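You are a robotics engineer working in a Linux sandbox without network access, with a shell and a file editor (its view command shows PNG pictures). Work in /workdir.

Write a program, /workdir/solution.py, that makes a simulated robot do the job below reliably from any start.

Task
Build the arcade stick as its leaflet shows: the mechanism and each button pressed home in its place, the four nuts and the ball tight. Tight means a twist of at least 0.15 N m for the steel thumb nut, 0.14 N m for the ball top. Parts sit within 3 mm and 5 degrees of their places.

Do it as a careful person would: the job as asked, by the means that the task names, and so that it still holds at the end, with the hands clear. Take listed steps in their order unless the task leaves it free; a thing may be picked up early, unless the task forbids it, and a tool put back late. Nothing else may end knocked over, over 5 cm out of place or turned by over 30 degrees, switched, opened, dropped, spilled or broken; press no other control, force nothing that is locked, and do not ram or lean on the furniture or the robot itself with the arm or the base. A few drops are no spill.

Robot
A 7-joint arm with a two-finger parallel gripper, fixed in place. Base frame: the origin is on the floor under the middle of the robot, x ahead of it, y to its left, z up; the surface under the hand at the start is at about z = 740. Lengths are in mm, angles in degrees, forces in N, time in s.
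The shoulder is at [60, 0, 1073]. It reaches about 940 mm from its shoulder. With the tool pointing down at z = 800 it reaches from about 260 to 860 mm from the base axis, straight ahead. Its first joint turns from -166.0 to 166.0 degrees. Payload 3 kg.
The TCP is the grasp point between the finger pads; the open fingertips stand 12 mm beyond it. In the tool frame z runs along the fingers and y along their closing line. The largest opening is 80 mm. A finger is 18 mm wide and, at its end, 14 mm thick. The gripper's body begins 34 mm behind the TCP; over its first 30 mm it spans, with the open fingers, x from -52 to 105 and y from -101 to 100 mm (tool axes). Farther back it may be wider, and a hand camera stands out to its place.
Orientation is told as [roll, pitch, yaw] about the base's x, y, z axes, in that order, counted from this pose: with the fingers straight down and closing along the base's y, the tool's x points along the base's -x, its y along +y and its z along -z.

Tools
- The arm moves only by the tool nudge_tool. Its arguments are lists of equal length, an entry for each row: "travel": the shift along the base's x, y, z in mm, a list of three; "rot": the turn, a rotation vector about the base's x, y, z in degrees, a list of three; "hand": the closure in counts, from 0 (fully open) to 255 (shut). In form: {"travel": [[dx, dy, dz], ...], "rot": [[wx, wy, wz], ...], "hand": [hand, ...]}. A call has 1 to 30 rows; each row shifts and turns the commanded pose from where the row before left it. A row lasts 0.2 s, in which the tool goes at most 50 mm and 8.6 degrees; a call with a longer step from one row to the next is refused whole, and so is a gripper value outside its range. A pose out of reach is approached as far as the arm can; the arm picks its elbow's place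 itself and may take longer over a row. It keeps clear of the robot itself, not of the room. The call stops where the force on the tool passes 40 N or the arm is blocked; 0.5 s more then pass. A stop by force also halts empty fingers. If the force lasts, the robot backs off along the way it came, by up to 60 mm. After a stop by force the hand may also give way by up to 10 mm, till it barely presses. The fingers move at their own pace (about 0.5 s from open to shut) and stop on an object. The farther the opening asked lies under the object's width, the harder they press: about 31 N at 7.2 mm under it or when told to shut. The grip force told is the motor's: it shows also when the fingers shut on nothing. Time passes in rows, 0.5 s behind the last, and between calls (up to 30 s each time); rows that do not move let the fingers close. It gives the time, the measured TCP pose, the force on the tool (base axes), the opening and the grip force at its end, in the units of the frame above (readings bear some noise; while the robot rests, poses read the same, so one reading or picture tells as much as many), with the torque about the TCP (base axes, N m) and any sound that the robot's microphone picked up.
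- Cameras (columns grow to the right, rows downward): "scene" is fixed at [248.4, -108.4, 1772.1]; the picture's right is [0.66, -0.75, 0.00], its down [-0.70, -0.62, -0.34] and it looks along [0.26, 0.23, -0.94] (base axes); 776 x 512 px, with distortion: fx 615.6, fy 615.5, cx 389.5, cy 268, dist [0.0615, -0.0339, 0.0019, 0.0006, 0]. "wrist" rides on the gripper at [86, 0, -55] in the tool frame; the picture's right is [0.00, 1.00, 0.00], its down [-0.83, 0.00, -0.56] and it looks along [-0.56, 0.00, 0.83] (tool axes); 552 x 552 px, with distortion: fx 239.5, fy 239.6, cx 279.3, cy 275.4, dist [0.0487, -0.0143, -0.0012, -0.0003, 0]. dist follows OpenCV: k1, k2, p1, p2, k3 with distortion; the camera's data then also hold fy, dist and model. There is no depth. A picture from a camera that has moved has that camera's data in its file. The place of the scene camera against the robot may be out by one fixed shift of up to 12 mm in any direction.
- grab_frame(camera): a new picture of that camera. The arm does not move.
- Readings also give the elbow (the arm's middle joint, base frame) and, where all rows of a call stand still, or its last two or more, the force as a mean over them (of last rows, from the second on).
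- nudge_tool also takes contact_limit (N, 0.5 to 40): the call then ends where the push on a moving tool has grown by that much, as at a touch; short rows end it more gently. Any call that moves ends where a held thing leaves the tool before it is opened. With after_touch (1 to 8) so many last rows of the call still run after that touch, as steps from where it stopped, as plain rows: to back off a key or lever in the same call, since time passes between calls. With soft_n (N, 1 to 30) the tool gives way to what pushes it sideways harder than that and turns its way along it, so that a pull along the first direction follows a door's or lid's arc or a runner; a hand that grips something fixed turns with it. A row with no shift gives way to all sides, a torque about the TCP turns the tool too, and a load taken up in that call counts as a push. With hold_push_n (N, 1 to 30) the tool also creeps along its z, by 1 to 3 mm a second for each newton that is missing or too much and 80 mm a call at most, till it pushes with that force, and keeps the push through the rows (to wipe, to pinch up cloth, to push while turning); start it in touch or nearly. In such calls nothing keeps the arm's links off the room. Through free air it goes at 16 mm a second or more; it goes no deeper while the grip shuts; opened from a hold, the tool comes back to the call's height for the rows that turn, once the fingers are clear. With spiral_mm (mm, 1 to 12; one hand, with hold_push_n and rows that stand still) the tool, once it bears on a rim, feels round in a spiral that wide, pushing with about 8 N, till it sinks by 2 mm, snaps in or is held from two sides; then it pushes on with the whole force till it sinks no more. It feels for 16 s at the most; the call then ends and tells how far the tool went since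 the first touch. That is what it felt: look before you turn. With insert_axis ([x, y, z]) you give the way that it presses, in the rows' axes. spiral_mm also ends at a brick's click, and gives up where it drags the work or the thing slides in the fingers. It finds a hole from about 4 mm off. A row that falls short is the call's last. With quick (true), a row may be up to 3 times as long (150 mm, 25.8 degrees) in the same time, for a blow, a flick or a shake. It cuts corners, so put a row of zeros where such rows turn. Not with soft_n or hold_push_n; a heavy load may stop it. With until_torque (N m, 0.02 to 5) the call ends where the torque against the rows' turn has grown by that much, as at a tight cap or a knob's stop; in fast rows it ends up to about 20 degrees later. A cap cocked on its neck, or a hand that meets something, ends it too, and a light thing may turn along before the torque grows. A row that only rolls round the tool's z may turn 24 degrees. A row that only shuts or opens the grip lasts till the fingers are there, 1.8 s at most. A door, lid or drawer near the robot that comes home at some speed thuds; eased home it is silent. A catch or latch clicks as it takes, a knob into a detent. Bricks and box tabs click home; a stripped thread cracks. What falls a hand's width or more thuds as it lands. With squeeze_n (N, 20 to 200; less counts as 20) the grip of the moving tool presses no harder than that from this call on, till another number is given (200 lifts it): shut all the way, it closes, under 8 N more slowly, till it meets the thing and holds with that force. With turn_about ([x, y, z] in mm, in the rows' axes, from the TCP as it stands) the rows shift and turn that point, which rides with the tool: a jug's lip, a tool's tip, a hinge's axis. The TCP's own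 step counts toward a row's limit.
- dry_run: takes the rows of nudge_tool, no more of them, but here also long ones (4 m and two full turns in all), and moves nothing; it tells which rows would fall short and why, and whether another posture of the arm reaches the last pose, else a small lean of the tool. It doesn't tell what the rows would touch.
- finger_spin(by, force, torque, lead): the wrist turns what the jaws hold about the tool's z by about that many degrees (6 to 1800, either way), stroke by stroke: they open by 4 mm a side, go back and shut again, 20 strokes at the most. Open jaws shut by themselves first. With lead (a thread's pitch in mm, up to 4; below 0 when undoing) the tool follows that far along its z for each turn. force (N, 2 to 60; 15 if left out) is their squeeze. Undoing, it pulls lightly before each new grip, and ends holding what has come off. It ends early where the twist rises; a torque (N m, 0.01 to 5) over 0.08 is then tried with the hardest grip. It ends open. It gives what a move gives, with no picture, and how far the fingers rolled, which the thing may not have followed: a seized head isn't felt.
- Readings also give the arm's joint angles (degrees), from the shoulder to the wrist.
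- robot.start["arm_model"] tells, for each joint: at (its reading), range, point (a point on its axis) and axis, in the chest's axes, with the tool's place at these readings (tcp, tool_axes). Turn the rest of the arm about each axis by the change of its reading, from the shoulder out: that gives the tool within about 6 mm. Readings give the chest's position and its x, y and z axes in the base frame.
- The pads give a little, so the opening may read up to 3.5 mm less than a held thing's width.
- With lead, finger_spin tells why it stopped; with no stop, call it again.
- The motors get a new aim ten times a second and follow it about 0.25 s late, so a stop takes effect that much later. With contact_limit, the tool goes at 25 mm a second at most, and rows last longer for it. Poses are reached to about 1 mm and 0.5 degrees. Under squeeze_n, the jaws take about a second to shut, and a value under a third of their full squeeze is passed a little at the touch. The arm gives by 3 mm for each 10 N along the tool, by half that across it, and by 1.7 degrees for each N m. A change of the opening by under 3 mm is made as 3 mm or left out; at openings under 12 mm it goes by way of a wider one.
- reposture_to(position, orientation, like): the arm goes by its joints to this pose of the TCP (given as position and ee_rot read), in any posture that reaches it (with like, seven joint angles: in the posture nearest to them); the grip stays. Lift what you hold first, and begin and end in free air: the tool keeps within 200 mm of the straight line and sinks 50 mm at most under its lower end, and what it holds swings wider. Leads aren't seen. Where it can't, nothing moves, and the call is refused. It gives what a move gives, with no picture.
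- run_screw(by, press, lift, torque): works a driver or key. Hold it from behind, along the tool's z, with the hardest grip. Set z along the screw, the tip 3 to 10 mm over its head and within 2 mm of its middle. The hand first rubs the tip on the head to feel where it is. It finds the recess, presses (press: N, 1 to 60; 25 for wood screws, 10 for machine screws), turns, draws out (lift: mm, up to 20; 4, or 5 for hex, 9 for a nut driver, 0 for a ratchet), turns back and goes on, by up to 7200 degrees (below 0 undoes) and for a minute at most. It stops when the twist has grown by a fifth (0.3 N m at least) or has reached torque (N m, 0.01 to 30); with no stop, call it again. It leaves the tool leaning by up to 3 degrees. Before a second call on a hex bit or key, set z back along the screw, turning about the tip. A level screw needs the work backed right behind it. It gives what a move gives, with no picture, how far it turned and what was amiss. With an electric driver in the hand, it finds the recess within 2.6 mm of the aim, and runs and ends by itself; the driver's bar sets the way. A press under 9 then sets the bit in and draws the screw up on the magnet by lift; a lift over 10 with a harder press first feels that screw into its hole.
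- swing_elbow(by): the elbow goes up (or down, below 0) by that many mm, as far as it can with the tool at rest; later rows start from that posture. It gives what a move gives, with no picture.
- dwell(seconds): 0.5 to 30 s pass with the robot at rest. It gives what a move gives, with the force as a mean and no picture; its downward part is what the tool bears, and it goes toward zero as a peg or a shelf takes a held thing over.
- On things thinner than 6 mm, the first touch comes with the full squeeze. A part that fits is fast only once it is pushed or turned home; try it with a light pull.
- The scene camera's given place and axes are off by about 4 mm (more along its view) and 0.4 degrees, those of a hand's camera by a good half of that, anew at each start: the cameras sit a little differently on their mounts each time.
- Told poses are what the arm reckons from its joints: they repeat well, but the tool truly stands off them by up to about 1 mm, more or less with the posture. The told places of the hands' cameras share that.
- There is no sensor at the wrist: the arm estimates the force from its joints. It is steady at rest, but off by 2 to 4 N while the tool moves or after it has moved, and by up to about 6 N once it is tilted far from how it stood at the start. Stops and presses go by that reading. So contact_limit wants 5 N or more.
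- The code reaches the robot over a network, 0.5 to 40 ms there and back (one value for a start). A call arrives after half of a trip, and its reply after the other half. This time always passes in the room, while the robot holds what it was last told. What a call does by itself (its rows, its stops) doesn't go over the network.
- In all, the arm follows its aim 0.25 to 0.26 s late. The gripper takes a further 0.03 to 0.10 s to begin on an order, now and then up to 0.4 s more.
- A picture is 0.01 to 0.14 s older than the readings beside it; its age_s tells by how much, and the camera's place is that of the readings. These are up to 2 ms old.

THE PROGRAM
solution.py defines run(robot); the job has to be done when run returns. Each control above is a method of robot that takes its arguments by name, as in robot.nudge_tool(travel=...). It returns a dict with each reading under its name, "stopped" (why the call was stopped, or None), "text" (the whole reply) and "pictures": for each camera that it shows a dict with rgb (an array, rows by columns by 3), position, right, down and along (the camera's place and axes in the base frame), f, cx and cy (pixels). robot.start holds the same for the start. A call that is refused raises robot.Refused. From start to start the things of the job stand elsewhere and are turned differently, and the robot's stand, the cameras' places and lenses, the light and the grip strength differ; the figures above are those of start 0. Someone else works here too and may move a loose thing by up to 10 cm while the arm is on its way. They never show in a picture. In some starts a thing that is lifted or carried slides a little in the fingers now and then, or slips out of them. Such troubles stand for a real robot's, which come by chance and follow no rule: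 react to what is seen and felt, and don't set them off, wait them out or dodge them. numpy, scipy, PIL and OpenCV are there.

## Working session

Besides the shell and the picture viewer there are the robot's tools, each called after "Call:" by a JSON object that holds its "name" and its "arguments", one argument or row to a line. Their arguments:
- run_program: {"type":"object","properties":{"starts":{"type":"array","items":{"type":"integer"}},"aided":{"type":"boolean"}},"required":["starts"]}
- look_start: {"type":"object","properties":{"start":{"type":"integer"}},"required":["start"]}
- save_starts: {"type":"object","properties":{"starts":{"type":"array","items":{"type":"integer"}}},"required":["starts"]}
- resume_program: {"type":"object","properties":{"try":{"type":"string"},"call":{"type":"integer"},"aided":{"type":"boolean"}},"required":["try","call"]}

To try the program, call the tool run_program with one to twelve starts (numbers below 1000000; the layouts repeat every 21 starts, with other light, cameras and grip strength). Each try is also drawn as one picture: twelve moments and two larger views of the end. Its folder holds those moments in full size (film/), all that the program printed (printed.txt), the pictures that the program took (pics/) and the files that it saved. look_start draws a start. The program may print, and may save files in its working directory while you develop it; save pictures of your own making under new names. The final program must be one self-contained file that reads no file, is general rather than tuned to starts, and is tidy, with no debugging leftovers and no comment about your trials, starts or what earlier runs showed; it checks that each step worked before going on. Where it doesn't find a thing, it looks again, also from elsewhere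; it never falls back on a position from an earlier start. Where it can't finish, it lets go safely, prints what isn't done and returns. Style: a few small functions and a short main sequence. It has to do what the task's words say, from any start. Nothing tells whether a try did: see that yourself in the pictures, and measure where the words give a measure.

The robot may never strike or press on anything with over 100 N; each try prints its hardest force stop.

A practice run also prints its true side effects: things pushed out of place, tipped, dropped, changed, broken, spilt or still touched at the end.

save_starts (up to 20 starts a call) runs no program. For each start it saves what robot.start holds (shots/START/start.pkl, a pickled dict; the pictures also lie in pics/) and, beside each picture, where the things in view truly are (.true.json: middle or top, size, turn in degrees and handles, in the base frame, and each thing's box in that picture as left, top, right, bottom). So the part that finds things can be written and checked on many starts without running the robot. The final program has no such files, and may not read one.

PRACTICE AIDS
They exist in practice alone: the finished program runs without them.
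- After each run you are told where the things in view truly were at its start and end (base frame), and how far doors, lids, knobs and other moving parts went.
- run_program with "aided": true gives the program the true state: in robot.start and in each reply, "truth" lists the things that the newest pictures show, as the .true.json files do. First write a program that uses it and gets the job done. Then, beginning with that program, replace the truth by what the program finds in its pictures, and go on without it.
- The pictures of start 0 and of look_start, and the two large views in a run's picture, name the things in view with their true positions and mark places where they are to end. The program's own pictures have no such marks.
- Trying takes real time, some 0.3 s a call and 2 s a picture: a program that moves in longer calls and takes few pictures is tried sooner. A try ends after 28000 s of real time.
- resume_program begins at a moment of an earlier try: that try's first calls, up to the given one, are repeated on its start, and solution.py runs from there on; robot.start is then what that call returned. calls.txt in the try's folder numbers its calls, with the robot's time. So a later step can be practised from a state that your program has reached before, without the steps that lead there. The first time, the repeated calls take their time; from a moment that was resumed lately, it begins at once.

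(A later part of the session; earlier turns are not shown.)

```bash
cd /workdir; wc -l dev/src/*.py; ls runs | tail -15
```

```text
  244 dev/src/10_arm.py
   62 dev/src/20_room.py
  114 dev/src/30_shapes.py
  126 dev/src/35_parts.py
  144 dev/src/40_sight.py
  211 dev/src/50_bench.py
  224 dev/src/60_finding.py
  286 dev/src/70_handling.py
  229 dev/src/80_job.py
   17 dev/src/99_dev.py
 1657 total
042_start51
042_start57
042_start58
043_start1
043_start12
043_start13
043_start14
043_start15
043_start16
043_start2
043_start20
043_start5
043_start7
043_start8
043_start9
```

```bash
cd /workdir; cat dev/src/10_arm.py dev/src/20_room.py dev/src/30_shapes.py
```

```text
import re
from collections import Counter, namedtuple
from contextlib import suppress
from dataclasses import dataclass
from itertools import islice, product

import cv2
import numpy as np
from scipy.optimize import linear_sum_assignment
from scipy.spatial.transform import Rotation

UP = np.array([0.0, 0.0, 1.0])


class Failed(Exception):
    """A step could not be done."""


class OutOfReach(Failed):
    """The arm fell short of a pose."""


def turn(vector):
    return Rotation.from_rotvec(vector, degrees=True).as_matrix()


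def heading(angle):
    return np.array([np.cos(np.radians(angle)), np.sin(np.radians(angle)), 0.0])


def bearing(vector):
    return np.degrees(np.arctan2(vector[1], vector[0]))


def wrap(angle):
    return (angle + 180.0) % 360.0 - 180.0


def pose_at(point, yaw, pitch=0.0, roll=0.0):
    """A tool pose [x, y, z, roll, pitch, yaw]. The camera trails the heading yaw; pitch > 0 raises it."""
    return np.array([*point, roll, pitch, yaw], float)


def tool_axes(pose):
    return Rotation.from_euler("yxz", pose[[4, 3, 5]], degrees=True).as_matrix() * [-1.0, 1.0, -1.0]


def raised(pose, height):
    return pose + [0, 0, height, 0, 0, 0]


class Place:
    """A frame: its origin and its axes, as columns. A part's origin is the middle of its foot."""

    def __init__(self, point, axes=np.eye(3)):
        self.point, self.axes = np.array(point, float), axes

    def __matmul__(self, other):
        return Place(self.at(other.point), self.axes @ other.axes)

    def at(self, points):
        return self.point + np.asarray(points) @ self.axes.T

    def inverse(self):
        return Place(-self.point @ self.axes, self.axes.T)

    def moved(self, change, pivot):
        spin = turn(change[3:6])
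        return Place(pivot + change[:3] + spin @ (self.point - pivot), spin @ self.axes)

    def tilted_to(self, tilt, pivot):
        """The frame turned about a level line through the pivot till it has this tilt."""
        hinge = heading(bearing(self.axes[:, 2]) + 90)
        return self.moved(np.r_[0, 0, 0, (tilt - self.tilt) * hinge], pivot)

    @property
    def tilt(self):
        return np.degrees(np.arccos(np.clip(self.axes[2, 2], -1, 1)))

    @property
    def yaw(self):
        return bearing(self.axes[:, 0])


def tool_place(pose):
    return Place(pose[:3], tool_axes(pose))


def tool_pose(place):
    pitch, roll, yaw = Rotation.from_matrix(place.axes * [-1.0, 1.0, -1.0]).as_euler("yxz", degrees=True)
    return pose_at(place.point, yaw, pitch, roll)


class Kinematics:
    """Tells whether the arm reaches a pose (base frame) with room left in its joints."""

    def __init__(self, start):
        model, chest = start["arm_model"], np.array(start["chest position"])
        self.zero = np.array(model["at"])
        self.low, self.high = np.array(model["range"]).T
        self.low[3] = 33.0      # with the elbow any straighter, the arm is as good as stretched
        self.points, self.axes = np.array(model["point"]) + chest, np.array(model["axis"])
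        self.tcp, self.tool = np.array(model["tcp"]) + chest, np.array(model["tool_axes"]).T

    def forward(self, joints):
        spin, shift, points, axes = np.eye(3), np.zeros(3), [], []
        steps = turn(self.axes * (joints - self.zero)[:, None])
        for point, axis, step in zip(self.points, self.axes, steps):
            points.append(spin @ point + shift)
            axes.append(spin @ axis)
            spin, shift = spin @ step, shift + spin @ (point - step @ point)
        return spin @ self.tcp + shift, spin @ self.tool, np.array(points), np.array(axes)

    def solve(self, pose):
        """Joint angles, their least distance from a limit, and the wrist's place."""
        side = bearing(pose[:2] - self.points[0, :2])
        joints = np.array([side, 25.0, 0.0, 115.0, 0.0, 40.0, side - pose[5]])
        for share in (0, 0, 0, 0.2, 0.4, 0.6, 0.8, 1, 1, 1, 1, 1, 1, 1):
            tcp, tool, points, axes = self.forward(joints)
            wanted = tool_axes(pose * [1, 1, 1, share, share, 1])
            error = np.r_[pose[:3] - tcp, 300 * Rotation.from_matrix(wanted @ tool.T).as_rotvec()]
            jacobian = np.vstack([np.cross(axes, tcp - points).T, 300 * axes.T])
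            step = np.degrees(jacobian.T @ np.linalg.solve(jacobian @ jacobian.T + 200 * np.eye(6), error))
            joints = joints + step * min(1.0, 30 / (np.abs(step).max() + 1e-9))
            joints[3] = max(joints[3], self.low[3] + (20 if share < 1 else 0))
        room = min((joints - self.low).min(), (self.high - joints).min())
        return joints, (room if np.linalg.norm(error) < 2 else -90.0), points[5]


class Arm:
    """The robot's controls, with all poses in a frame that lies on the table."""

    def __init__(self, robot):
        self.robot, self.kinematics = robot, Kinematics(robot.start)
        self.origin, self.angle = np.array([0.0, 0.0, 740.0]), 0.0
        self.hand, self.clip = 0, None      # the closure asked for, and the last sound of a clip: snap or pop
        self.note(robot.start)

    def note(self, reply):
        self.reply = reply
        self.clip = [self.clip, *re.findall(r"snap|pop", "".join(re.findall(r"heard:.*", reply.get("text", ""))))][-1]
        self.pitch, self.roll, yaw = Rotation.from_euler("xyz", reply["ee_rot"], degrees=True).as_euler("yxz", True)
        rough = bearing(reply["position"]) - reply["joint angles"][6]
        self.base_yaw = rough + wrap(yaw - rough)
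        return reply

    @property
    def frame(self):
        return turn(self.angle * UP)

    @property
    def table(self):
        return Place(self.origin, self.frame)

    @property
    def pose(self):
        point = (np.array(self.reply["position"]) - self.origin) @ self.frame
        return np.r_[point, self.roll, self.pitch, self.base_yaw - self.angle]

    @property
    def width(self):
        return self.reply["width"]

    def is_at(self, pose):
        return np.linalg.norm((self.pose - pose)[:3]) < 2.5 and np.abs(self.pose - pose)[3:].max() < 2

    def in_base(self, pose):
        return np.r_[self.origin + self.frame @ pose[:3], pose[3:5], pose[5] + self.angle]

    def easy_yaw(self, point):
        """The yaw that leaves the last joint in the middle of its range."""
        return bearing(self.origin + self.frame @ point[:3]) - self.angle + 45.0

    def unwound(self, pose):
        middle = self.easy_yaw(pose)
        return np.r_[pose[:5], middle + wrap(pose[5] - middle)]

    def reach(self, pose):
        _, room, wrist = self.kinematics.solve(self.in_base(pose))
        return room, (wrist - self.origin) @ self.frame

    def rows(self, travel, rot, **options):
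        """Runs rows; True where none of them was stopped."""
        travel, rot = np.array(travel) @ self.frame.T, np.array(rot) @ self.frame.T
        for i in range(0, len(travel), 30):
            part = slice(i, i + 30)
            self.note(self.robot.nudge_tool(travel=travel[part].tolist(), rot=rot[part].tolist(),
                                            hand=[self.hand] * len(travel[part]), **options))
            if self.reply["stopped"]:
                return False
        return True

    def move(self, *poses, step=45.0, **options):
        """Straight lines through the poses, easing into and out of each."""
        path = [self.pose]
        for goal in poses:
            start, change = path[-1], goal - path[-1]
            length = max(np.linalg.norm(change[:3]) / step, np.linalg.norm(change[3:]) / 8.0)
            if np.abs(change).max() < 1 and goal is not poses[-1]:
                continue
            count = int(np.ceil(length)) + (2 if length > 1.5 and step > 10 else 0)
            weights = np.ones(max(count, 1))
            if count > np.ceil(length):
                weights[[0, -1]] = 0.35
            path += [start + change * share for share in np.cumsum(weights) / weights.sum()]
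        axes = [tool_axes(pose) for pose in path]
        rot = [Rotation.from_matrix(b @ a.T).as_rotvec(degrees=True) for a, b in zip(axes, axes[1:])]
        return self.rows(np.diff(np.array(path)[:, :3], axis=0), rot, **options)

    def shift(self, vector, step=20.0, **options):
        count = max(1, int(np.ceil(np.linalg.norm(vector) / step)))
        return self.rows([np.array(vector) / count] * count, np.zeros((count, 3)), **options)

    def settle(self, pose, within=0.4):
        """Takes up the last fraction of a millimetre."""
        for _ in range(4):
            error = pose - self.pose
            if np.linalg.norm(error[:2]) < within and abs(error[2]) < 2 * within and np.abs(error[3:]).max() < 0.4:
                return
            self.move(self.pose + (0.8 if np.abs(error).max() < 1.5 else 1.0) * error)

    def drift(self, pose):
        """How far the joints are from the usual posture at this upright pose, and how far the hand would stray on the way."""
        pose, joints = self.in_base(pose), np.array(self.reply["joint angles"])
        usual = self.kinematics.solve(pose)[0]
        tcp, tool, _, _ = self.kinematics.forward((usual + joints) / 2)
        return np.abs(usual - joints).max(), np.linalg.norm(tcp - pose[:3]) + 110 * np.hypot(*tool[:2, 2])

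    def swivel(self, pose):
        """Turns the upright tool on the spot, and goes back to the usual posture as it does."""
        pose = self.in_base(pose)
        joints, room, _ = self.kinematics.solve(pose)
        if room > 0:
            with suppress(self.robot.Refused):
                self.note(self.robot.reposture_to(position=pose[:3].tolist(), orientation=[0.0, 0.0, wrap(pose[5])],
                                                  like=joints.tolist()))

    def open(self, width, **options):
        self.hand = int(round(255 * (1 - min(width, 80.0) / 80.0)))
        self.shift([0, 0, 0], **options)

    def shut(self, squeeze=200):
        self.open(0.0, squeeze_n=squeeze)
        return self.width


# Heights above the table and places in the kit's frame: origin under the middle of the case,
# x along the case to the right, y towards the leaflet.
MAT, FLOOR, RIM, TOP = 10.7, 19.5, 63.0, 67.0
FRONT = -230.0      # the table's edge
STUDS = [(116, 71), (-116, 71), (116, -71), (-116, -71)]
STICK = (-70, -4)
BUTTON_HOLES = [("green", 6, -30), ("red", 44, -22), ("yellow", 82, -26), ("red", 6, 10), ("yellow", 44, 18),
                ("blue", 82, 14), ("white", 0, 58), ("white", 38, 58)]


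def box_points(low, high, gap=9.0):
    grids = [np.linspace(a, b, max(2, int(np.ceil((b - a) / gap)) + 1)) for a, b in zip(low, high)]
    points = np.stack(np.meshgrid(*grids), -1).reshape(-1, 3)
    return points[((points == low) | (points == high)).any(1)]


HAND = np.vstack([
    box_points((-20, -102, -60), (20, 102, -34), 13), box_points((-22, -102, -100), (22, 102, -70), 22),
    box_points((-52, -46, -90), (-31, 46, -55), 16), box_points((-48, -48, -200), (48, 48, -105), 24),
    box_points((-13, -13, -26), (13, 13, 0), 13) @ turn([0, 34, 0]) + [87, 0, -56]])


def finger_points(width):
    one = np.vstack([box_points((-9, 0, -8), (9, 14, 12), 7), box_points((-10, 8, -22), (10, 22, -8), 10),
                     box_points((-10, 10, -34), (10, 27, -22), 10)]) + [0, width / 2, 0]
    return np.vstack([one, one * [1, -1, 1]])


def block(x, y, half_x, half_y, top, angle=0.0, radius=0.0, lean=0.0):
    """An obstacle that stands on the table: a rectangle grown by a radius. It may lean towards y, by so much of its height."""
    return np.array([x, y, half_x, half_y, top, angle, radius, lean], float)


def post(x, y, radius, top):
    return block(x, y, 0, 0, top, radius=radius)


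GROUND = [block(0, 0, 3000, 3000, 0), block(-2.5, -35, 433, 165, MAT), block(293, 27, 118, 54, 21),
          block(0, 0, 130, 85, FLOOR)]
STRAYS = block(0, 0, 3000, 3000, 55)     # as high as a loose part that someone may have moved anywhere
FIXTURES = [*[block(0, y, 130, 5, RIM) for y in (-80.5, 80.5)], *[block(x, 0, 5, 85, RIM) for x in (-125.5, 125.5)],
            *[block(x, y, 13, 13, RIM) for x, y in STUDS], *[post(x, y, 3, 74) for x, y in STUDS],
            post(-70, -40, 3, 30), post(-70, 32, 3, 30), post(14, 0, 6, 33), post(82, 0, 6, 33),
            post(200, -115, 4, 26), post(270, -115, 9, 23), post(270, -115, 5, 32), post(345, -115, 3, 19),
            block(-203, 32, 12, 80, 35), block(-393, 32, 12, 80, 35), block(-335, -140, 30, 20, 23)]


def beside(points, blocks):
    """For each block and point: how far the point is outside the block's ground plan."""
    x, y, half_x, half_y, _, angle, radius, lean = np.array(blocks).T[:, :, None]
    dx, dy = points[:, 0] - x, points[:, 1] - y - lean * points[:, 2]
    c, s = np.cos(np.radians(angle)), np.sin(np.radians(angle))
    u, v = np.abs(c * dx + s * dy) - half_x, np.abs(c * dy - s * dx) - half_y
    return np.hypot(np.maximum(u, 0), np.maximum(v, 0)) + np.minimum(np.maximum(u, v), 0) - radius


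def gaps(points, blocks):
    """Each point's distance from the nearest obstacle."""
    aside, above = beside(points, blocks), points[:, 2] - np.array(blocks)[:, 4:5]
    return (np.hypot(np.maximum(aside, 0), np.maximum(above, 0)) + np.minimum(np.maximum(aside, above), 0)).min(0)


# Ranges of hue, saturation and brightness, measured against the picture's white.
COLOURS = {
    "red": (-16, 16, 0.62, 2, 0.10, 9), "yellow": (40, 66, 0.58, 2, 0.30, 9), "green": (100, 170, 0.42, 2, 0.10, 9),
    "blue": (215, 250, 0.66, 2, 0.12, 9), "white": (-400, 400, -1, 0.24, 0.55, 9), "black": (-400, 400, -1, 0.52, -1, 0.44),
    "steel": (-400, 400, -1, 0.30, 0.33, 9), "dark": (-400, 400, -1, 0.40, -1, 0.62), "mat": (188, 216, 0.28, 0.72, 0.25, 9),
    "jet": (-400, 400, -1, 0.60, -1, 0.22), "pink": (-35, 2, 0.22, 0.62, 0.40, 9), "wood": (24, 50, 0.28, 0.85, 0.25, 9)}
SHADES = list(COLOURS)


def unit(vectors):
    return vectors / (np.linalg.norm(vectors, axis=-1, keepdims=True) + 1e-12)


def table(*columns):
    return np.hstack([np.broadcast_to(column, (len(columns[0]), np.shape(column)[-1])) for column in columns])


def stations(start, end, gap):
    count = max(1, int(round(np.linalg.norm(np.subtract(end, start)) / gap)))
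    return start + (np.arange(count)[:, None] + 0.5) / count * np.subtract(end, start)


class Shape:
    """A part's looks in its own frame. Rows of faces: point, normal, area, colour. Rows of edges: point,
    direction, the normals on both sides, and 1 where the edge shows even within the outline."""

    def __init__(self, faces=(), edges=(), solids=()):
        self.faces = np.vstack([np.zeros((0, 8)), *faces])
        self.edges = np.vstack([np.zeros((0, 13)), *edges])
        self.solids = list(solids)

    def __add__(self, other):
        return Shape([self.faces, other.faces], [self.edges, other.edges], self.solids + other.solids)

    def above(self, height):
        return Shape([self.faces[self.faces[:, 2] >= height]], [self.edges[self.edges[:, 2] >= height]], self.solids)

    def in_sight(self, points, eye):
        way = points[:, None] + np.arange(0, 60, 1.9)[:, None] * unit(eye - points)[:, None]
        return ~np.any([solid(way).any(1) for solid in self.solids] + [np.zeros(len(points))], axis=0)

    def faces_from(self, eye, count):
        facing = (unit(eye - self.faces[:, :3]) * self.faces[:, 3:6]).sum(1)
        share = np.cumsum(np.maximum(facing - 0.15, 0) * self.faces[:, 6])
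        faces = self.faces[np.searchsorted(share, stations([0], share[-1:], share[-1] / count + 1e-9)[:, 0])]
        return faces[self.in_sight(faces[:, :3] + 0.5 * faces[:, 3:6], eye)]

    def edges_from(self, eye, count):
        sight = eye - self.edges[:, :3]
        one, other = (sight * self.edges[:, 6:9]).sum(1) > 0, (sight * self.edges[:, 9:12]).sum(1) > 0
        edges = self.edges[(one != other) | (one & (self.edges[:, 12] > 0))]
        edges = edges[np.linspace(0, len(edges) - 1, min(count, len(edges))).astype(int)]
        return edges[self.in_sight(edges[:, :3] + 0.7 * unit(edges[:, 6:9] + edges[:, 9:12]), eye)]


def lathe(*profile, shiny=False):
    """A round solid. The profile runs from the foot outwards and up: (radius, height, colour from there on).
    Where a shiny one has no colour, it mirrors what is round it and shows no outline."""
    corners, faces, edges = np.array([corner[:2] for corner in profile], float), [], []
    steps = unit(np.diff(corners, axis=0))
    normals = steps[:, ::-1] * [1, -1] * [[bool(colour) or not shiny] for _, _, colour in profile[:-1]]

    def swept(pair, count, offset=0.0):
        angles = np.radians((np.arange(count) + offset) * 360 / count)
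        return np.c_[pair[0] * np.cos(angles), pair[0] * np.sin(angles), np.full(count, pair[1])]

    for i, (radius, _, colour) in enumerate(profile[:-1]):
        before, count = profile[i - 1][2] if i else None, int(radius * 3) + 12
        if radius and (colour or before):
            edges.append(table(swept(corners[i], count), np.cross(UP, swept((1, 0), count)),
                               swept(normals[i - 1], count), swept(normals[i], count), [colour != before]))
        for spot in stations(corners[i], corners[i + 1], 2.0) if colour else []:
            faces.append(table(swept(spot, 47), swept(normals[i], 47), [spot[0] * 0.27, SHADES.index(colour)]))
            edges.append(table(swept(spot, 47), swept(steps[i], 47), swept(normals[i], 47, -0.5),
                               swept(normals[i], 47, 0.5), [0]))
    section = cv2.fillPoly(np.zeros((512, 128), np.uint8), [np.int32(corners * 4 + [0, 4])], 1)
    return Shape(faces, edges, [lambda p: section[np.clip(p[..., 2] * 4 + 4, 0, 511).astype(int),
                                                  np.minimum(np.hypot(p[..., 0], p[..., 1]) * 4, 127).astype(int)]])


def slab(half_x, half_y, bottom, top, colour=None, x=0.0, y=0.0, gap=2.5):
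    """A box whose outline shows, and its faces where they have a colour."""
    middle, half = np.array([x, y, (top + bottom) / 2]), np.array([half_x, half_y, (top - bottom) / 2])
    faces, edges = [], []
    for a, b, c in (np.roll(np.eye(3), i, 0) for i in range(3)):
        for u, v in ((b, c), (-b, c), (b, -c), (-b, -c)):
            corner = middle + half * (u + v)
            edges.append(table(stations(corner - 0.92 * half * a, corner + 0.92 * half * a, gap), a, u, v, [0]))
        grid = (stations(-half * b, half * b, gap)[:, None] + stations(-half * c, half * c, gap)).reshape(-1, 3)
        for side in (a, -a) if colour else ():
            faces.append(table(middle + grid + half * side, side, [gap ** 2, SHADES.index(colour)]))
    return Shape(faces, edges, [lambda p: (np.abs(p - middle) < half).all(-1)])


def drawn(corners, height, colour=None, gap=2.5, closed=True):
    """A line that shows on a level face, with the colour that it encloses."""
    corners = np.c_[corners, np.full(len(corners), height)]
    sides = list(zip(corners, np.roll(corners, -1, 0)))[:None if closed else -1]
    middle = corners.mean(0)
    faces = [table(middle + 0.5 * (corners - middle), UP, [30.0, SHADES.index(colour)])] if colour else []
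    return Shape(faces, [table(stations(a, b, gap), unit(b - a), UP, UP, [1]) for a, b in sides])


def ring(x, y, radius, height):
    corners = [heading(angle)[:2] for angle in np.linspace(0, 360, int(radius * 2) + 10, endpoint=False)]
    return drawn([x, y] + 1.01 * radius * np.array(corners), height, gap=9.0)


def patch(x, y, half_x, half_y, height, colour, gap):
    """A level face of one colour."""
    grid = stations([-half_x, 0, 0], [half_x, 0, 0], gap)[:, None] + stations([0, -half_y, 0], [0, half_y, 0], gap)
    return Shape([table(grid.reshape(-1, 3) + [x, y, height], UP, [10.0, SHADES.index(colour)])])
```

```bash
cd /workdir; cat dev/src/35_parts.py dev/src/40_sight.py
```

```text
def button_shape(colour, body, flange):
    switch = lathe((0, 6, "black"), (3.5, 6, None), (0, 8.5, None)).faces
    switch[:, 6] *= 8       # it alone tells the underside from the top, so it counts for more than its size
    return Shape([switch]) + lathe(
        (0, 8.5, None), (body - 1.3, 8.5, colour), (body, 10.5, colour), (body, 25.5, colour), (flange, 25.5, colour),
        (flange, 28.9, colour), (flange - 1.1, 30, colour), (body - 2.1, 30, colour), (body - 2.1, 34, colour), (0, 34, None))


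def ball_shape():
    arc = [(17.5 * np.sin(a), 15.5 - 17.5 * np.cos(a), "red") for a in np.radians(np.linspace(27.7, 180, 18))]
    return lathe((0, 0, "red"), *arc)


def artwork_shape():
    """The panel's outline and arrows: what still shows of it when it is fitted out."""
    shape = slab(136, 93, 0, 4, "dark", gap=7.0)
    for angle in range(0, 360, 45):
        arrow = np.array([(29.2, -5.4, 0), (41.1, 0, 0), (29.2, 5.4, 0)]) @ turn(angle * UP).T
        shape += drawn(arrow[:, :2] + STICK, 4, "white", gap=4.0)
    return shape


def panel_shape():
    holes = [(*STICK, 11), *[(x, y, 3.75) for x, y in STUDS],
             *[(x, y, 12.3 if colour == "white" else 15.3) for colour, x, y in BUTTON_HOLES]]
    return sum((ring(x, y, radius, 4) for x, y, radius in holes), artwork_shape())


def case_shape():
    shape = patch(0, 0, 60, 30, FLOOR, "dark", 15)
    for side in (1, -1):
        shape += patch(0, side * 80.5, 125, 1, RIM, "wood", 5) + patch(side * 125.5, 0, 1, 80, RIM, "wood", 5)
        for x, y in ((126, 85.2), (98, 75.7)):
            shape += drawn([(-x, side * y), (x, side * y)], RIM, gap=5.0, closed=False)
        for x, y in ((130.2, 81), (120.7, 53)):
            shape += drawn([(side * x, -y), (side * x, y)], RIM, gap=5.0, closed=False)
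    return shape


KIT = (patch(0, -150, 420, 40, MAT, "mat", 25) + patch(290, 105, 130, 20, MAT, "mat", 25)
       + patch(293, 27, 112, 49, 21, "pink", 15) + patch(-298, 32, 125, 85, 39, "dark", 30)
       + patch(0, -80, 125, 1, RIM, "wood", 12) + patch(0, 80, 125, 1, RIM, "wood", 12))
CASE, ARTWORK = case_shape(), artwork_shape()
LEAFLET = (drawn([(-210, 90), (-210, 0), (210, 0), (210, 90)], 0, gap=8.0, closed=False)
           + drawn([(76, 11), (175, 11), (175, 79), (76, 79)], 0) + patch(125, 20, 42, 5, 0, "dark", 8)
           + patch(100, 68, 16, 5, 0, "dark", 8) + patch(-25, 70, 12, 4, 0, "dark", 8)
           + patch(62, 45, 6, 30, 0, "white", 12) + patch(187, 45, 6, 30, 0, "white", 12))
STUD = lathe((0, 0, None), (3, 0, "steel"), (3, 6.5, "steel"), (0, 6.5, None))


def attitudes(tilt, step, spin=0.0, sweep=360):
    """The axes of a part at this tilt, all the way round."""
    return [turn(angle * UP) @ turn([0, tilt, 0]) @ turn(spin * UP) for angle in range(0, sweep, step)]


@dataclass(eq=False)
class Part:
    name: str
    colour: str
    shape: Shape
    grip: tuple             # where the TCP takes it from above
    width: float            # what the fingers hold there
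    lying: float = 90.0     # its tilt when it lies on its side
    waist: float = None     # the height on its axis at which it is taken when it doesn't stand
    leeway: float = 0.0     # the tilt from which it still falls upright
    perch: float = None     # the height of the stand on which it comes
    yaws: tuple = None      # the tool's yaws that suit it; any, for a round part
    rests: list = None      # the attitudes in which it can lie
    reversible: bool = False
    spare: float = 12.0     # how much wider the fingers open
    squeeze: float = 200.0
    sure: float = 0.66      # the match from which a close look counts as having found it

    def __post_init__(self):
        self.body = np.vstack([self.shape.edges[::len(self.shape.edges) // 150 + 1, :3], [0, 0, 0]])
        self.height, self.radius = self.body[:, 2].max(), np.hypot(*self.body[:, :2].T).max()
        faces = self.shape.faces[self.shape.faces[:, 7] == SHADES.index(self.colour)]
        self.middle = np.average(faces[:, :3], axis=0, weights=faces[:, 6]) * UP
        if self.rests is None:
            self.rests = [np.eye(3)] + (attitudes(90, 15, sweep=180) if self.reversible else
                                        [turn([180, 0, 0])] + attitudes(self.lying, 20))

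    def resting(self, axes, point, height):
        foot = point - axes @ self.middle
        return Place([*foot[:2], height - (self.body @ axes[2]).min()], axes)

    def blocks(self, place):
        """The obstacles that it makes: its upper part, and all of it up to there."""
        points = place.at(self.body)
        top, result = points[:, 2].max(), []
        split = top - (0.35 if self.yaws and place.tilt > 60 else 0.5) * np.ptp(points[:, 2])
        for layer, height in ((points[points[:, 2] >= split], top), (points, split)):
            (x, y), sides, angle = cv2.minAreaRect(np.float32(layer[:, :2]))
            radius = min(sides) / 2 * (0.1 if self.yaws else max(0.3, abs(place.axes[2, 2])))
            result.append(block(x, y, sides[0] / 2 - radius, sides[1] / 2 - radius, height, angle, radius))
        return result


MECHANISM = Part(
    "joystick mechanism", "black",
    slab(45, 25.7, 0, 2.4) + slab(24.5, 24.3, 2.4, 30, "black") + ring(36, 0, 2.8, 2.4) + ring(-36, 0, 2.8, 2.4)
    + lathe((0, 30, None), (14.5, 30, "steel"), (14.5, 35, "steel"), (4.5, 35, "steel"), (4.5, 77, None),
            (3, 77, "steel"), (3, 84, None), (0, 84, None)),
    (0, 0, 62), 9, lying=95, waist=57, yaws=(0, 90, 180, 270), spare=20,
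    rests=attitudes(0, 10, sweep=180) + attitudes(95, 10, spin=90) + attitudes(116, 15))
BOARD = Part(
    "encoder board", "green",
    slab(42, 23, 0, 1.6, "green") + slab(7.3, 8, 1.6, 13, "steel") + ring(34, 0, 2.6, 1.6) + ring(-34, 0, 2.6, 1.6)
    + slab(31, 2.3, 1.6, 7.5, "steel", y=19) + slab(31, 2.3, 1.6, 7.5, "steel", y=-19),
    (0, 0, 16.5), 16, perch=23, yaws=(90, 270), rests=attitudes(0, 6, sweep=180))
PANEL = Part("control panel", "dark", panel_shape(), (6, -67.7, 6), 50.6, perch=35, yaws=(180,), spare=11, rests=attitudes(0, 3))
NUT = Part("thumb nut", "steel",
           lathe((3, 0, "steel"), (6, 0, None), (6, 3, "steel"), (10, 3, None), (10, 11, "steel"), (3, 11, None), (3, 0, None),
                 shiny=True),
           (0, 0, 15), 20, waist=7, leeway=30, squeeze=20, sure=0.84)
BUTTONS = {colour: Part(colour + " button", colour, button_shape(colour, body, flange), (0, 0, 34), 2 * flange,
                        lying=84, waist=25, perch=13)
           for colours, body, flange in ((("red", "yellow", "green", "blue"), 14.5, 16.4), (["white"], 11.5, 13.8))
           for colour in colours}
SLEEVE = Part("shaft sleeve", "black", lathe((0, 0, "black"), (6.5, 0, "black"), (6.5, 40, "black"), (0, 40, None)),
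              (0, 0, 38), 13, waist=30, reversible=True, sure=0.78)
WASHER = Part("dust washer", "white", lathe((7, 0, "white"), (19, 0, None), (19, 2, "white"), (7, 2, None), (7, 0, None)),
              (0, 0, 9), 38, perch=23, rests=[np.eye(3)], reversible=True)
BALL = Part("ball top", "red", ball_shape(), (0, 0, 18.5), 35, waist=15.5, rests=[np.eye(3)])


class View:
    """A picture with its camera. The mount corrects the told place of the camera, in the camera's own axes."""

    def __init__(self, picture, frame, mount=np.zeros(6), hand=None):
        axes = Rotation.from_matrix(np.array([picture[key] for key in ("right", "down", "along")]).T).as_matrix()
        self.told = frame.inverse() @ Place(picture["position"], axes)
        self.set_mount(mount)
        self.focus, self.middle = np.array([picture["f"], picture["fy"]]), np.array([picture["cx"], picture["cy"]])
        self.distortion, self.size = picture["dist"], np.array(picture["rgb"].shape[1::-1])
        self.image = cv2.GaussianBlur(picture["rgb"].astype(np.float32), (0, 0), 0.6)
        self.free = np.pad(np.ones(self.size[::-1] - 8, np.uint8), 4)
        white = self.image[self.image.sum(2) >= np.median(self.image.sum(2))]
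        if hand:
            white = self.cover(*hand)
        self.image *= 200 / np.median(white, axis=0)
        self.shades = self.classify()

    def set_mount(self, mount):
        self.camera = self.told @ Place(mount[:3], turn(mount[3:]))

    def cover(self, tool, width):
        """Rules out what the gripper hides; gives the pixels of its white body."""
        body = self.project(tool.at([13, 0, -35]))[1].astype(int)
        self.free[body - 5:] = 0
        for side in (1, -1):
            for low, high in (((-10, -1, -9), (10, 16, 13)), ((-11, 6, -22), (11, 25, -6)), ((-11, 8, -35), (11, 33, -20))):
                corners = (box_points(low, high, 99) + [0, width / 2, 0]) * [1, side, 1]
                cv2.fillConvexPoly(self.free, cv2.convexHull(np.int32(self.project(tool.at(corners)))), 0)
        return self.image[body + 15:].reshape(-1, 3)

    def classify(self):
        hue, saturation, brightness = cv2.split(cv2.cvtColor(self.image / 200, cv2.COLOR_RGB2HSV))
        measures = ((hue + 60) % 360 - 60, 8.0), (saturation * np.minimum(1, brightness / 0.2), 0.14), (brightness, 0.14)
        return np.stack([np.prod([np.clip(np.minimum(value - low, high - value) / soft + 0.5, 0, 1)
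                                  for (value, soft), low, high in zip(measures, limits[::2], limits[1::2])], axis=0)
                         for limits in COLOURS.values()], axis=-1)

    def project(self, points, mount=None):
        camera = self.camera if mount is None else self.camera @ Place(mount[:3], turn(mount[3:]))
        local = (points - camera.point) @ camera.axes
        x, y = np.moveaxis(local[..., :2] / np.maximum(local[..., 2:], 1e-3), -1, 0)
        k1, k2, p1, p2, k3 = self.distortion
        square = np.minimum(x * x + y * y, 3)
        gain = 1 + square * (k1 + square * (k2 + square * k3)) + 2 * (p1 * y + p2 * x)
        return np.clip(np.stack([x * gain + p2 * square, y * gain + p1 * square], -1) * self.focus + self.middle, -9e3, 9e3)

    def cells(self, pixels):
        return tuple(np.moveaxis(np.clip(pixels + 0.5, 0, self.size - 1).astype(int)[..., ::-1], -1, 0))

    def eye(self, place):
        return place.inverse().at(self.camera.point)

    def across(self, points, directions):
        """Pixels of edge points, the edges' normals in the picture, and pixels per millimetre there."""
        pixels = self.project(points)
        normals = unit(self.project(points + 0.1 * directions) - pixels)[..., ::-1] * [1, -1]
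        return pixels, normals, self.focus[0] / np.abs((points - self.camera.point) @ self.camera.axes[:, 2]).clip(20)

    def find_edges(self, points, directions, reach):
        """The edges next to those expected: their pixels, normals and clearness; NaN where none can be seen."""
        pixels, normals, scale = self.across(points, directions)
        reach = max(2.0, reach * np.median(scale))
        offsets = np.arange(-reach - 1.5, reach + 1.6, 0.25)
        probes = np.float32(pixels[:, None] + offsets[:, None] * normals[:, None])
        profile = cv2.remap(self.image, probes, None, cv2.INTER_LINEAR)
        slope, offsets = np.linalg.norm(profile[:, 4:] - profile[:, :-4], axis=-1), offsets[4:-4]
        left, here, right = slope[:, :-4], slope[:, 2:-2], slope[:, 4:]
        peaks = here * ((here >= slope[:, 1:-3]) & (here >= slope[:, 3:-1]))
        best = np.arange(len(points)), np.argmax(peaks * np.exp(-0.5 * (offsets / reach) ** 2), 1)
        offset = offsets[best[1]] + np.clip((left - right) / (4 * (left + right - 2 * here) - 1e-6), -0.5, 0.5)[best]
        clearness = np.where(self.free[self.cells(pixels)], np.clip((peaks[best] - 3) / 14, 0, 1), np.nan)
        return pixels + offset[:, None] * normals, normals, clearness


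def colour_match(shape, view, place, shifts, count=90):
    """For each shift of the place: the summed match of the faces' colours, and the number of them in view."""
    faces = shape.faces_from(view.eye(place), count)
    cells = view.cells(view.project(place.at(faces[:, :3]) + shifts[:, None]))
    return np.array([(view.shades[(*cells, faces[:, 7].astype(int))] * view.free[cells]).sum(1), view.free[cells].sum(1)])


def edge_match(shape, view, place, shifts, slack, count=90):
    edges = shape.edges_from(view.eye(place), count)
    points = place.at(edges[:, :3])
    _, normals, scale = view.across(points, edges[:, 3:6] @ place.axes.T)
    pixels, aside = view.project(points + shifts[:, None]), normals * np.maximum(1.2, slack * scale)[:, None]
    step = view.image[view.cells(pixels + aside)] - view.image[view.cells(pixels - aside)]
    contrast, free = np.abs(step).sum(-1), view.free[view.cells(pixels)]
    return np.array([(free * contrast / (contrast + 45)).sum(1), free.sum(1)])


def stands_out(shape, views, place):
    """How far the shape's outline parts it from what lies around it, from 0 to 1."""
    total = sum(edge_match(Shape([], [shape.edges * np.r_[np.ones(12), 0]], shape.solids), view, place, np.zeros((1, 3)), 2.5)
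                for view in views)[:, 0]
    return 1.3 * total[0] / (total[1] + 5)


def rough_match(shape, views, place, shifts, slack):
    colours = sum(colour_match(shape, view, place, shifts) for view in views)
    edges = sum(edge_match(shape, view, place, shifts, slack) for view in views)
    return (colours[0] / (colours[1] + 15) + edges[0] / (edges[1] + 15)) / 2


def search(shape, views, places, span, step, keep=1, along=(0, 1)):
    """Slides each of the places over a grid along these axes; gives those that match best, each at its best spot."""
    grid = np.array(list(product(np.arange(-span, span + 0.1, step), repeat=len(along))))
    shifts = grid[np.linalg.norm(grid, axis=1) <= 1.1 * span] @ np.eye(3)[list(along)]
    matches = np.array([rough_match(shape, views, place, shifts, 0.6 * step) for place in places])
    return [Place(places[i].point + shifts[matches[i].argmax()], places[i].axes) for i in np.argsort(-matches.max(1))[:keep]]


def fit(shape, views, place, slack, reaches=(3.0, 2.0, 1.2, 1.0), count=260):
    """Moves a place till the shape's edges lie on those in the pictures. The slack tells how far it is likely to be
    out: shifts, turns, and six more numbers to correct the mount too. Gives place, match (0 to 1) and mount."""
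    slack, change = np.r_[slack, np.zeros(12 - len(slack))], np.zeros(12)
    pivot, basis = place.at(shape.edges[:, :3].mean(0)), np.diag(slack)[slack > 0]
    for reach in reaches:
        now, seen = place.moved(change, pivot), []
        for view in views:
            edges = shape.edges_from(view.eye(now), count)
            if len(edges):
                seen.append((view, edges[:, :3], *view.find_edges(now.at(edges[:, :3]), edges[:, 3:6] @ now.axes.T, reach)))
        clearness = np.concatenate([row[4] for row in seen] + [[]])
        if np.isfinite(clearness).sum() < 12:
            return place, 0.0, change[6:]

        def misfit(trial):
            return np.concatenate([((view.project(place.moved(trial, pivot).at(points), trial[6:]) - found) * normals).sum(1)
                                   for view, points, found, normals, _ in seen])

        start = error = misfit(change)
        slopes = np.array([(misfit(change + 1e-3 * row) - start) * 1e3 for row in basis]).T
        for softness in np.array([2.0, 1.0, 0.6, 0.5, 0.5]) * max(reach, 1.0):
            weights = np.nan_to_num(clearness) / (1 + (error / softness) ** 2) * 100 / np.isfinite(clearness).sum()
            step = -np.linalg.solve(slopes.T * weights @ slopes + np.eye(len(basis)),
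                                    slopes.T @ (weights * start) + change[slack > 0] / slack[slack > 0])
            error = start + slopes @ step
        change = change + step @ basis
    place = place.moved(change, pivot)
    colours = sum(colour_match(shape, view, place, np.zeros((1, 3)), 300) for view in views)[:, 0]
    return place, (colours[0] / (colours[1] + 8) + np.nanmean(clearness / (1 + (error / 1.2) ** 4))) / 2, change[6:]
```

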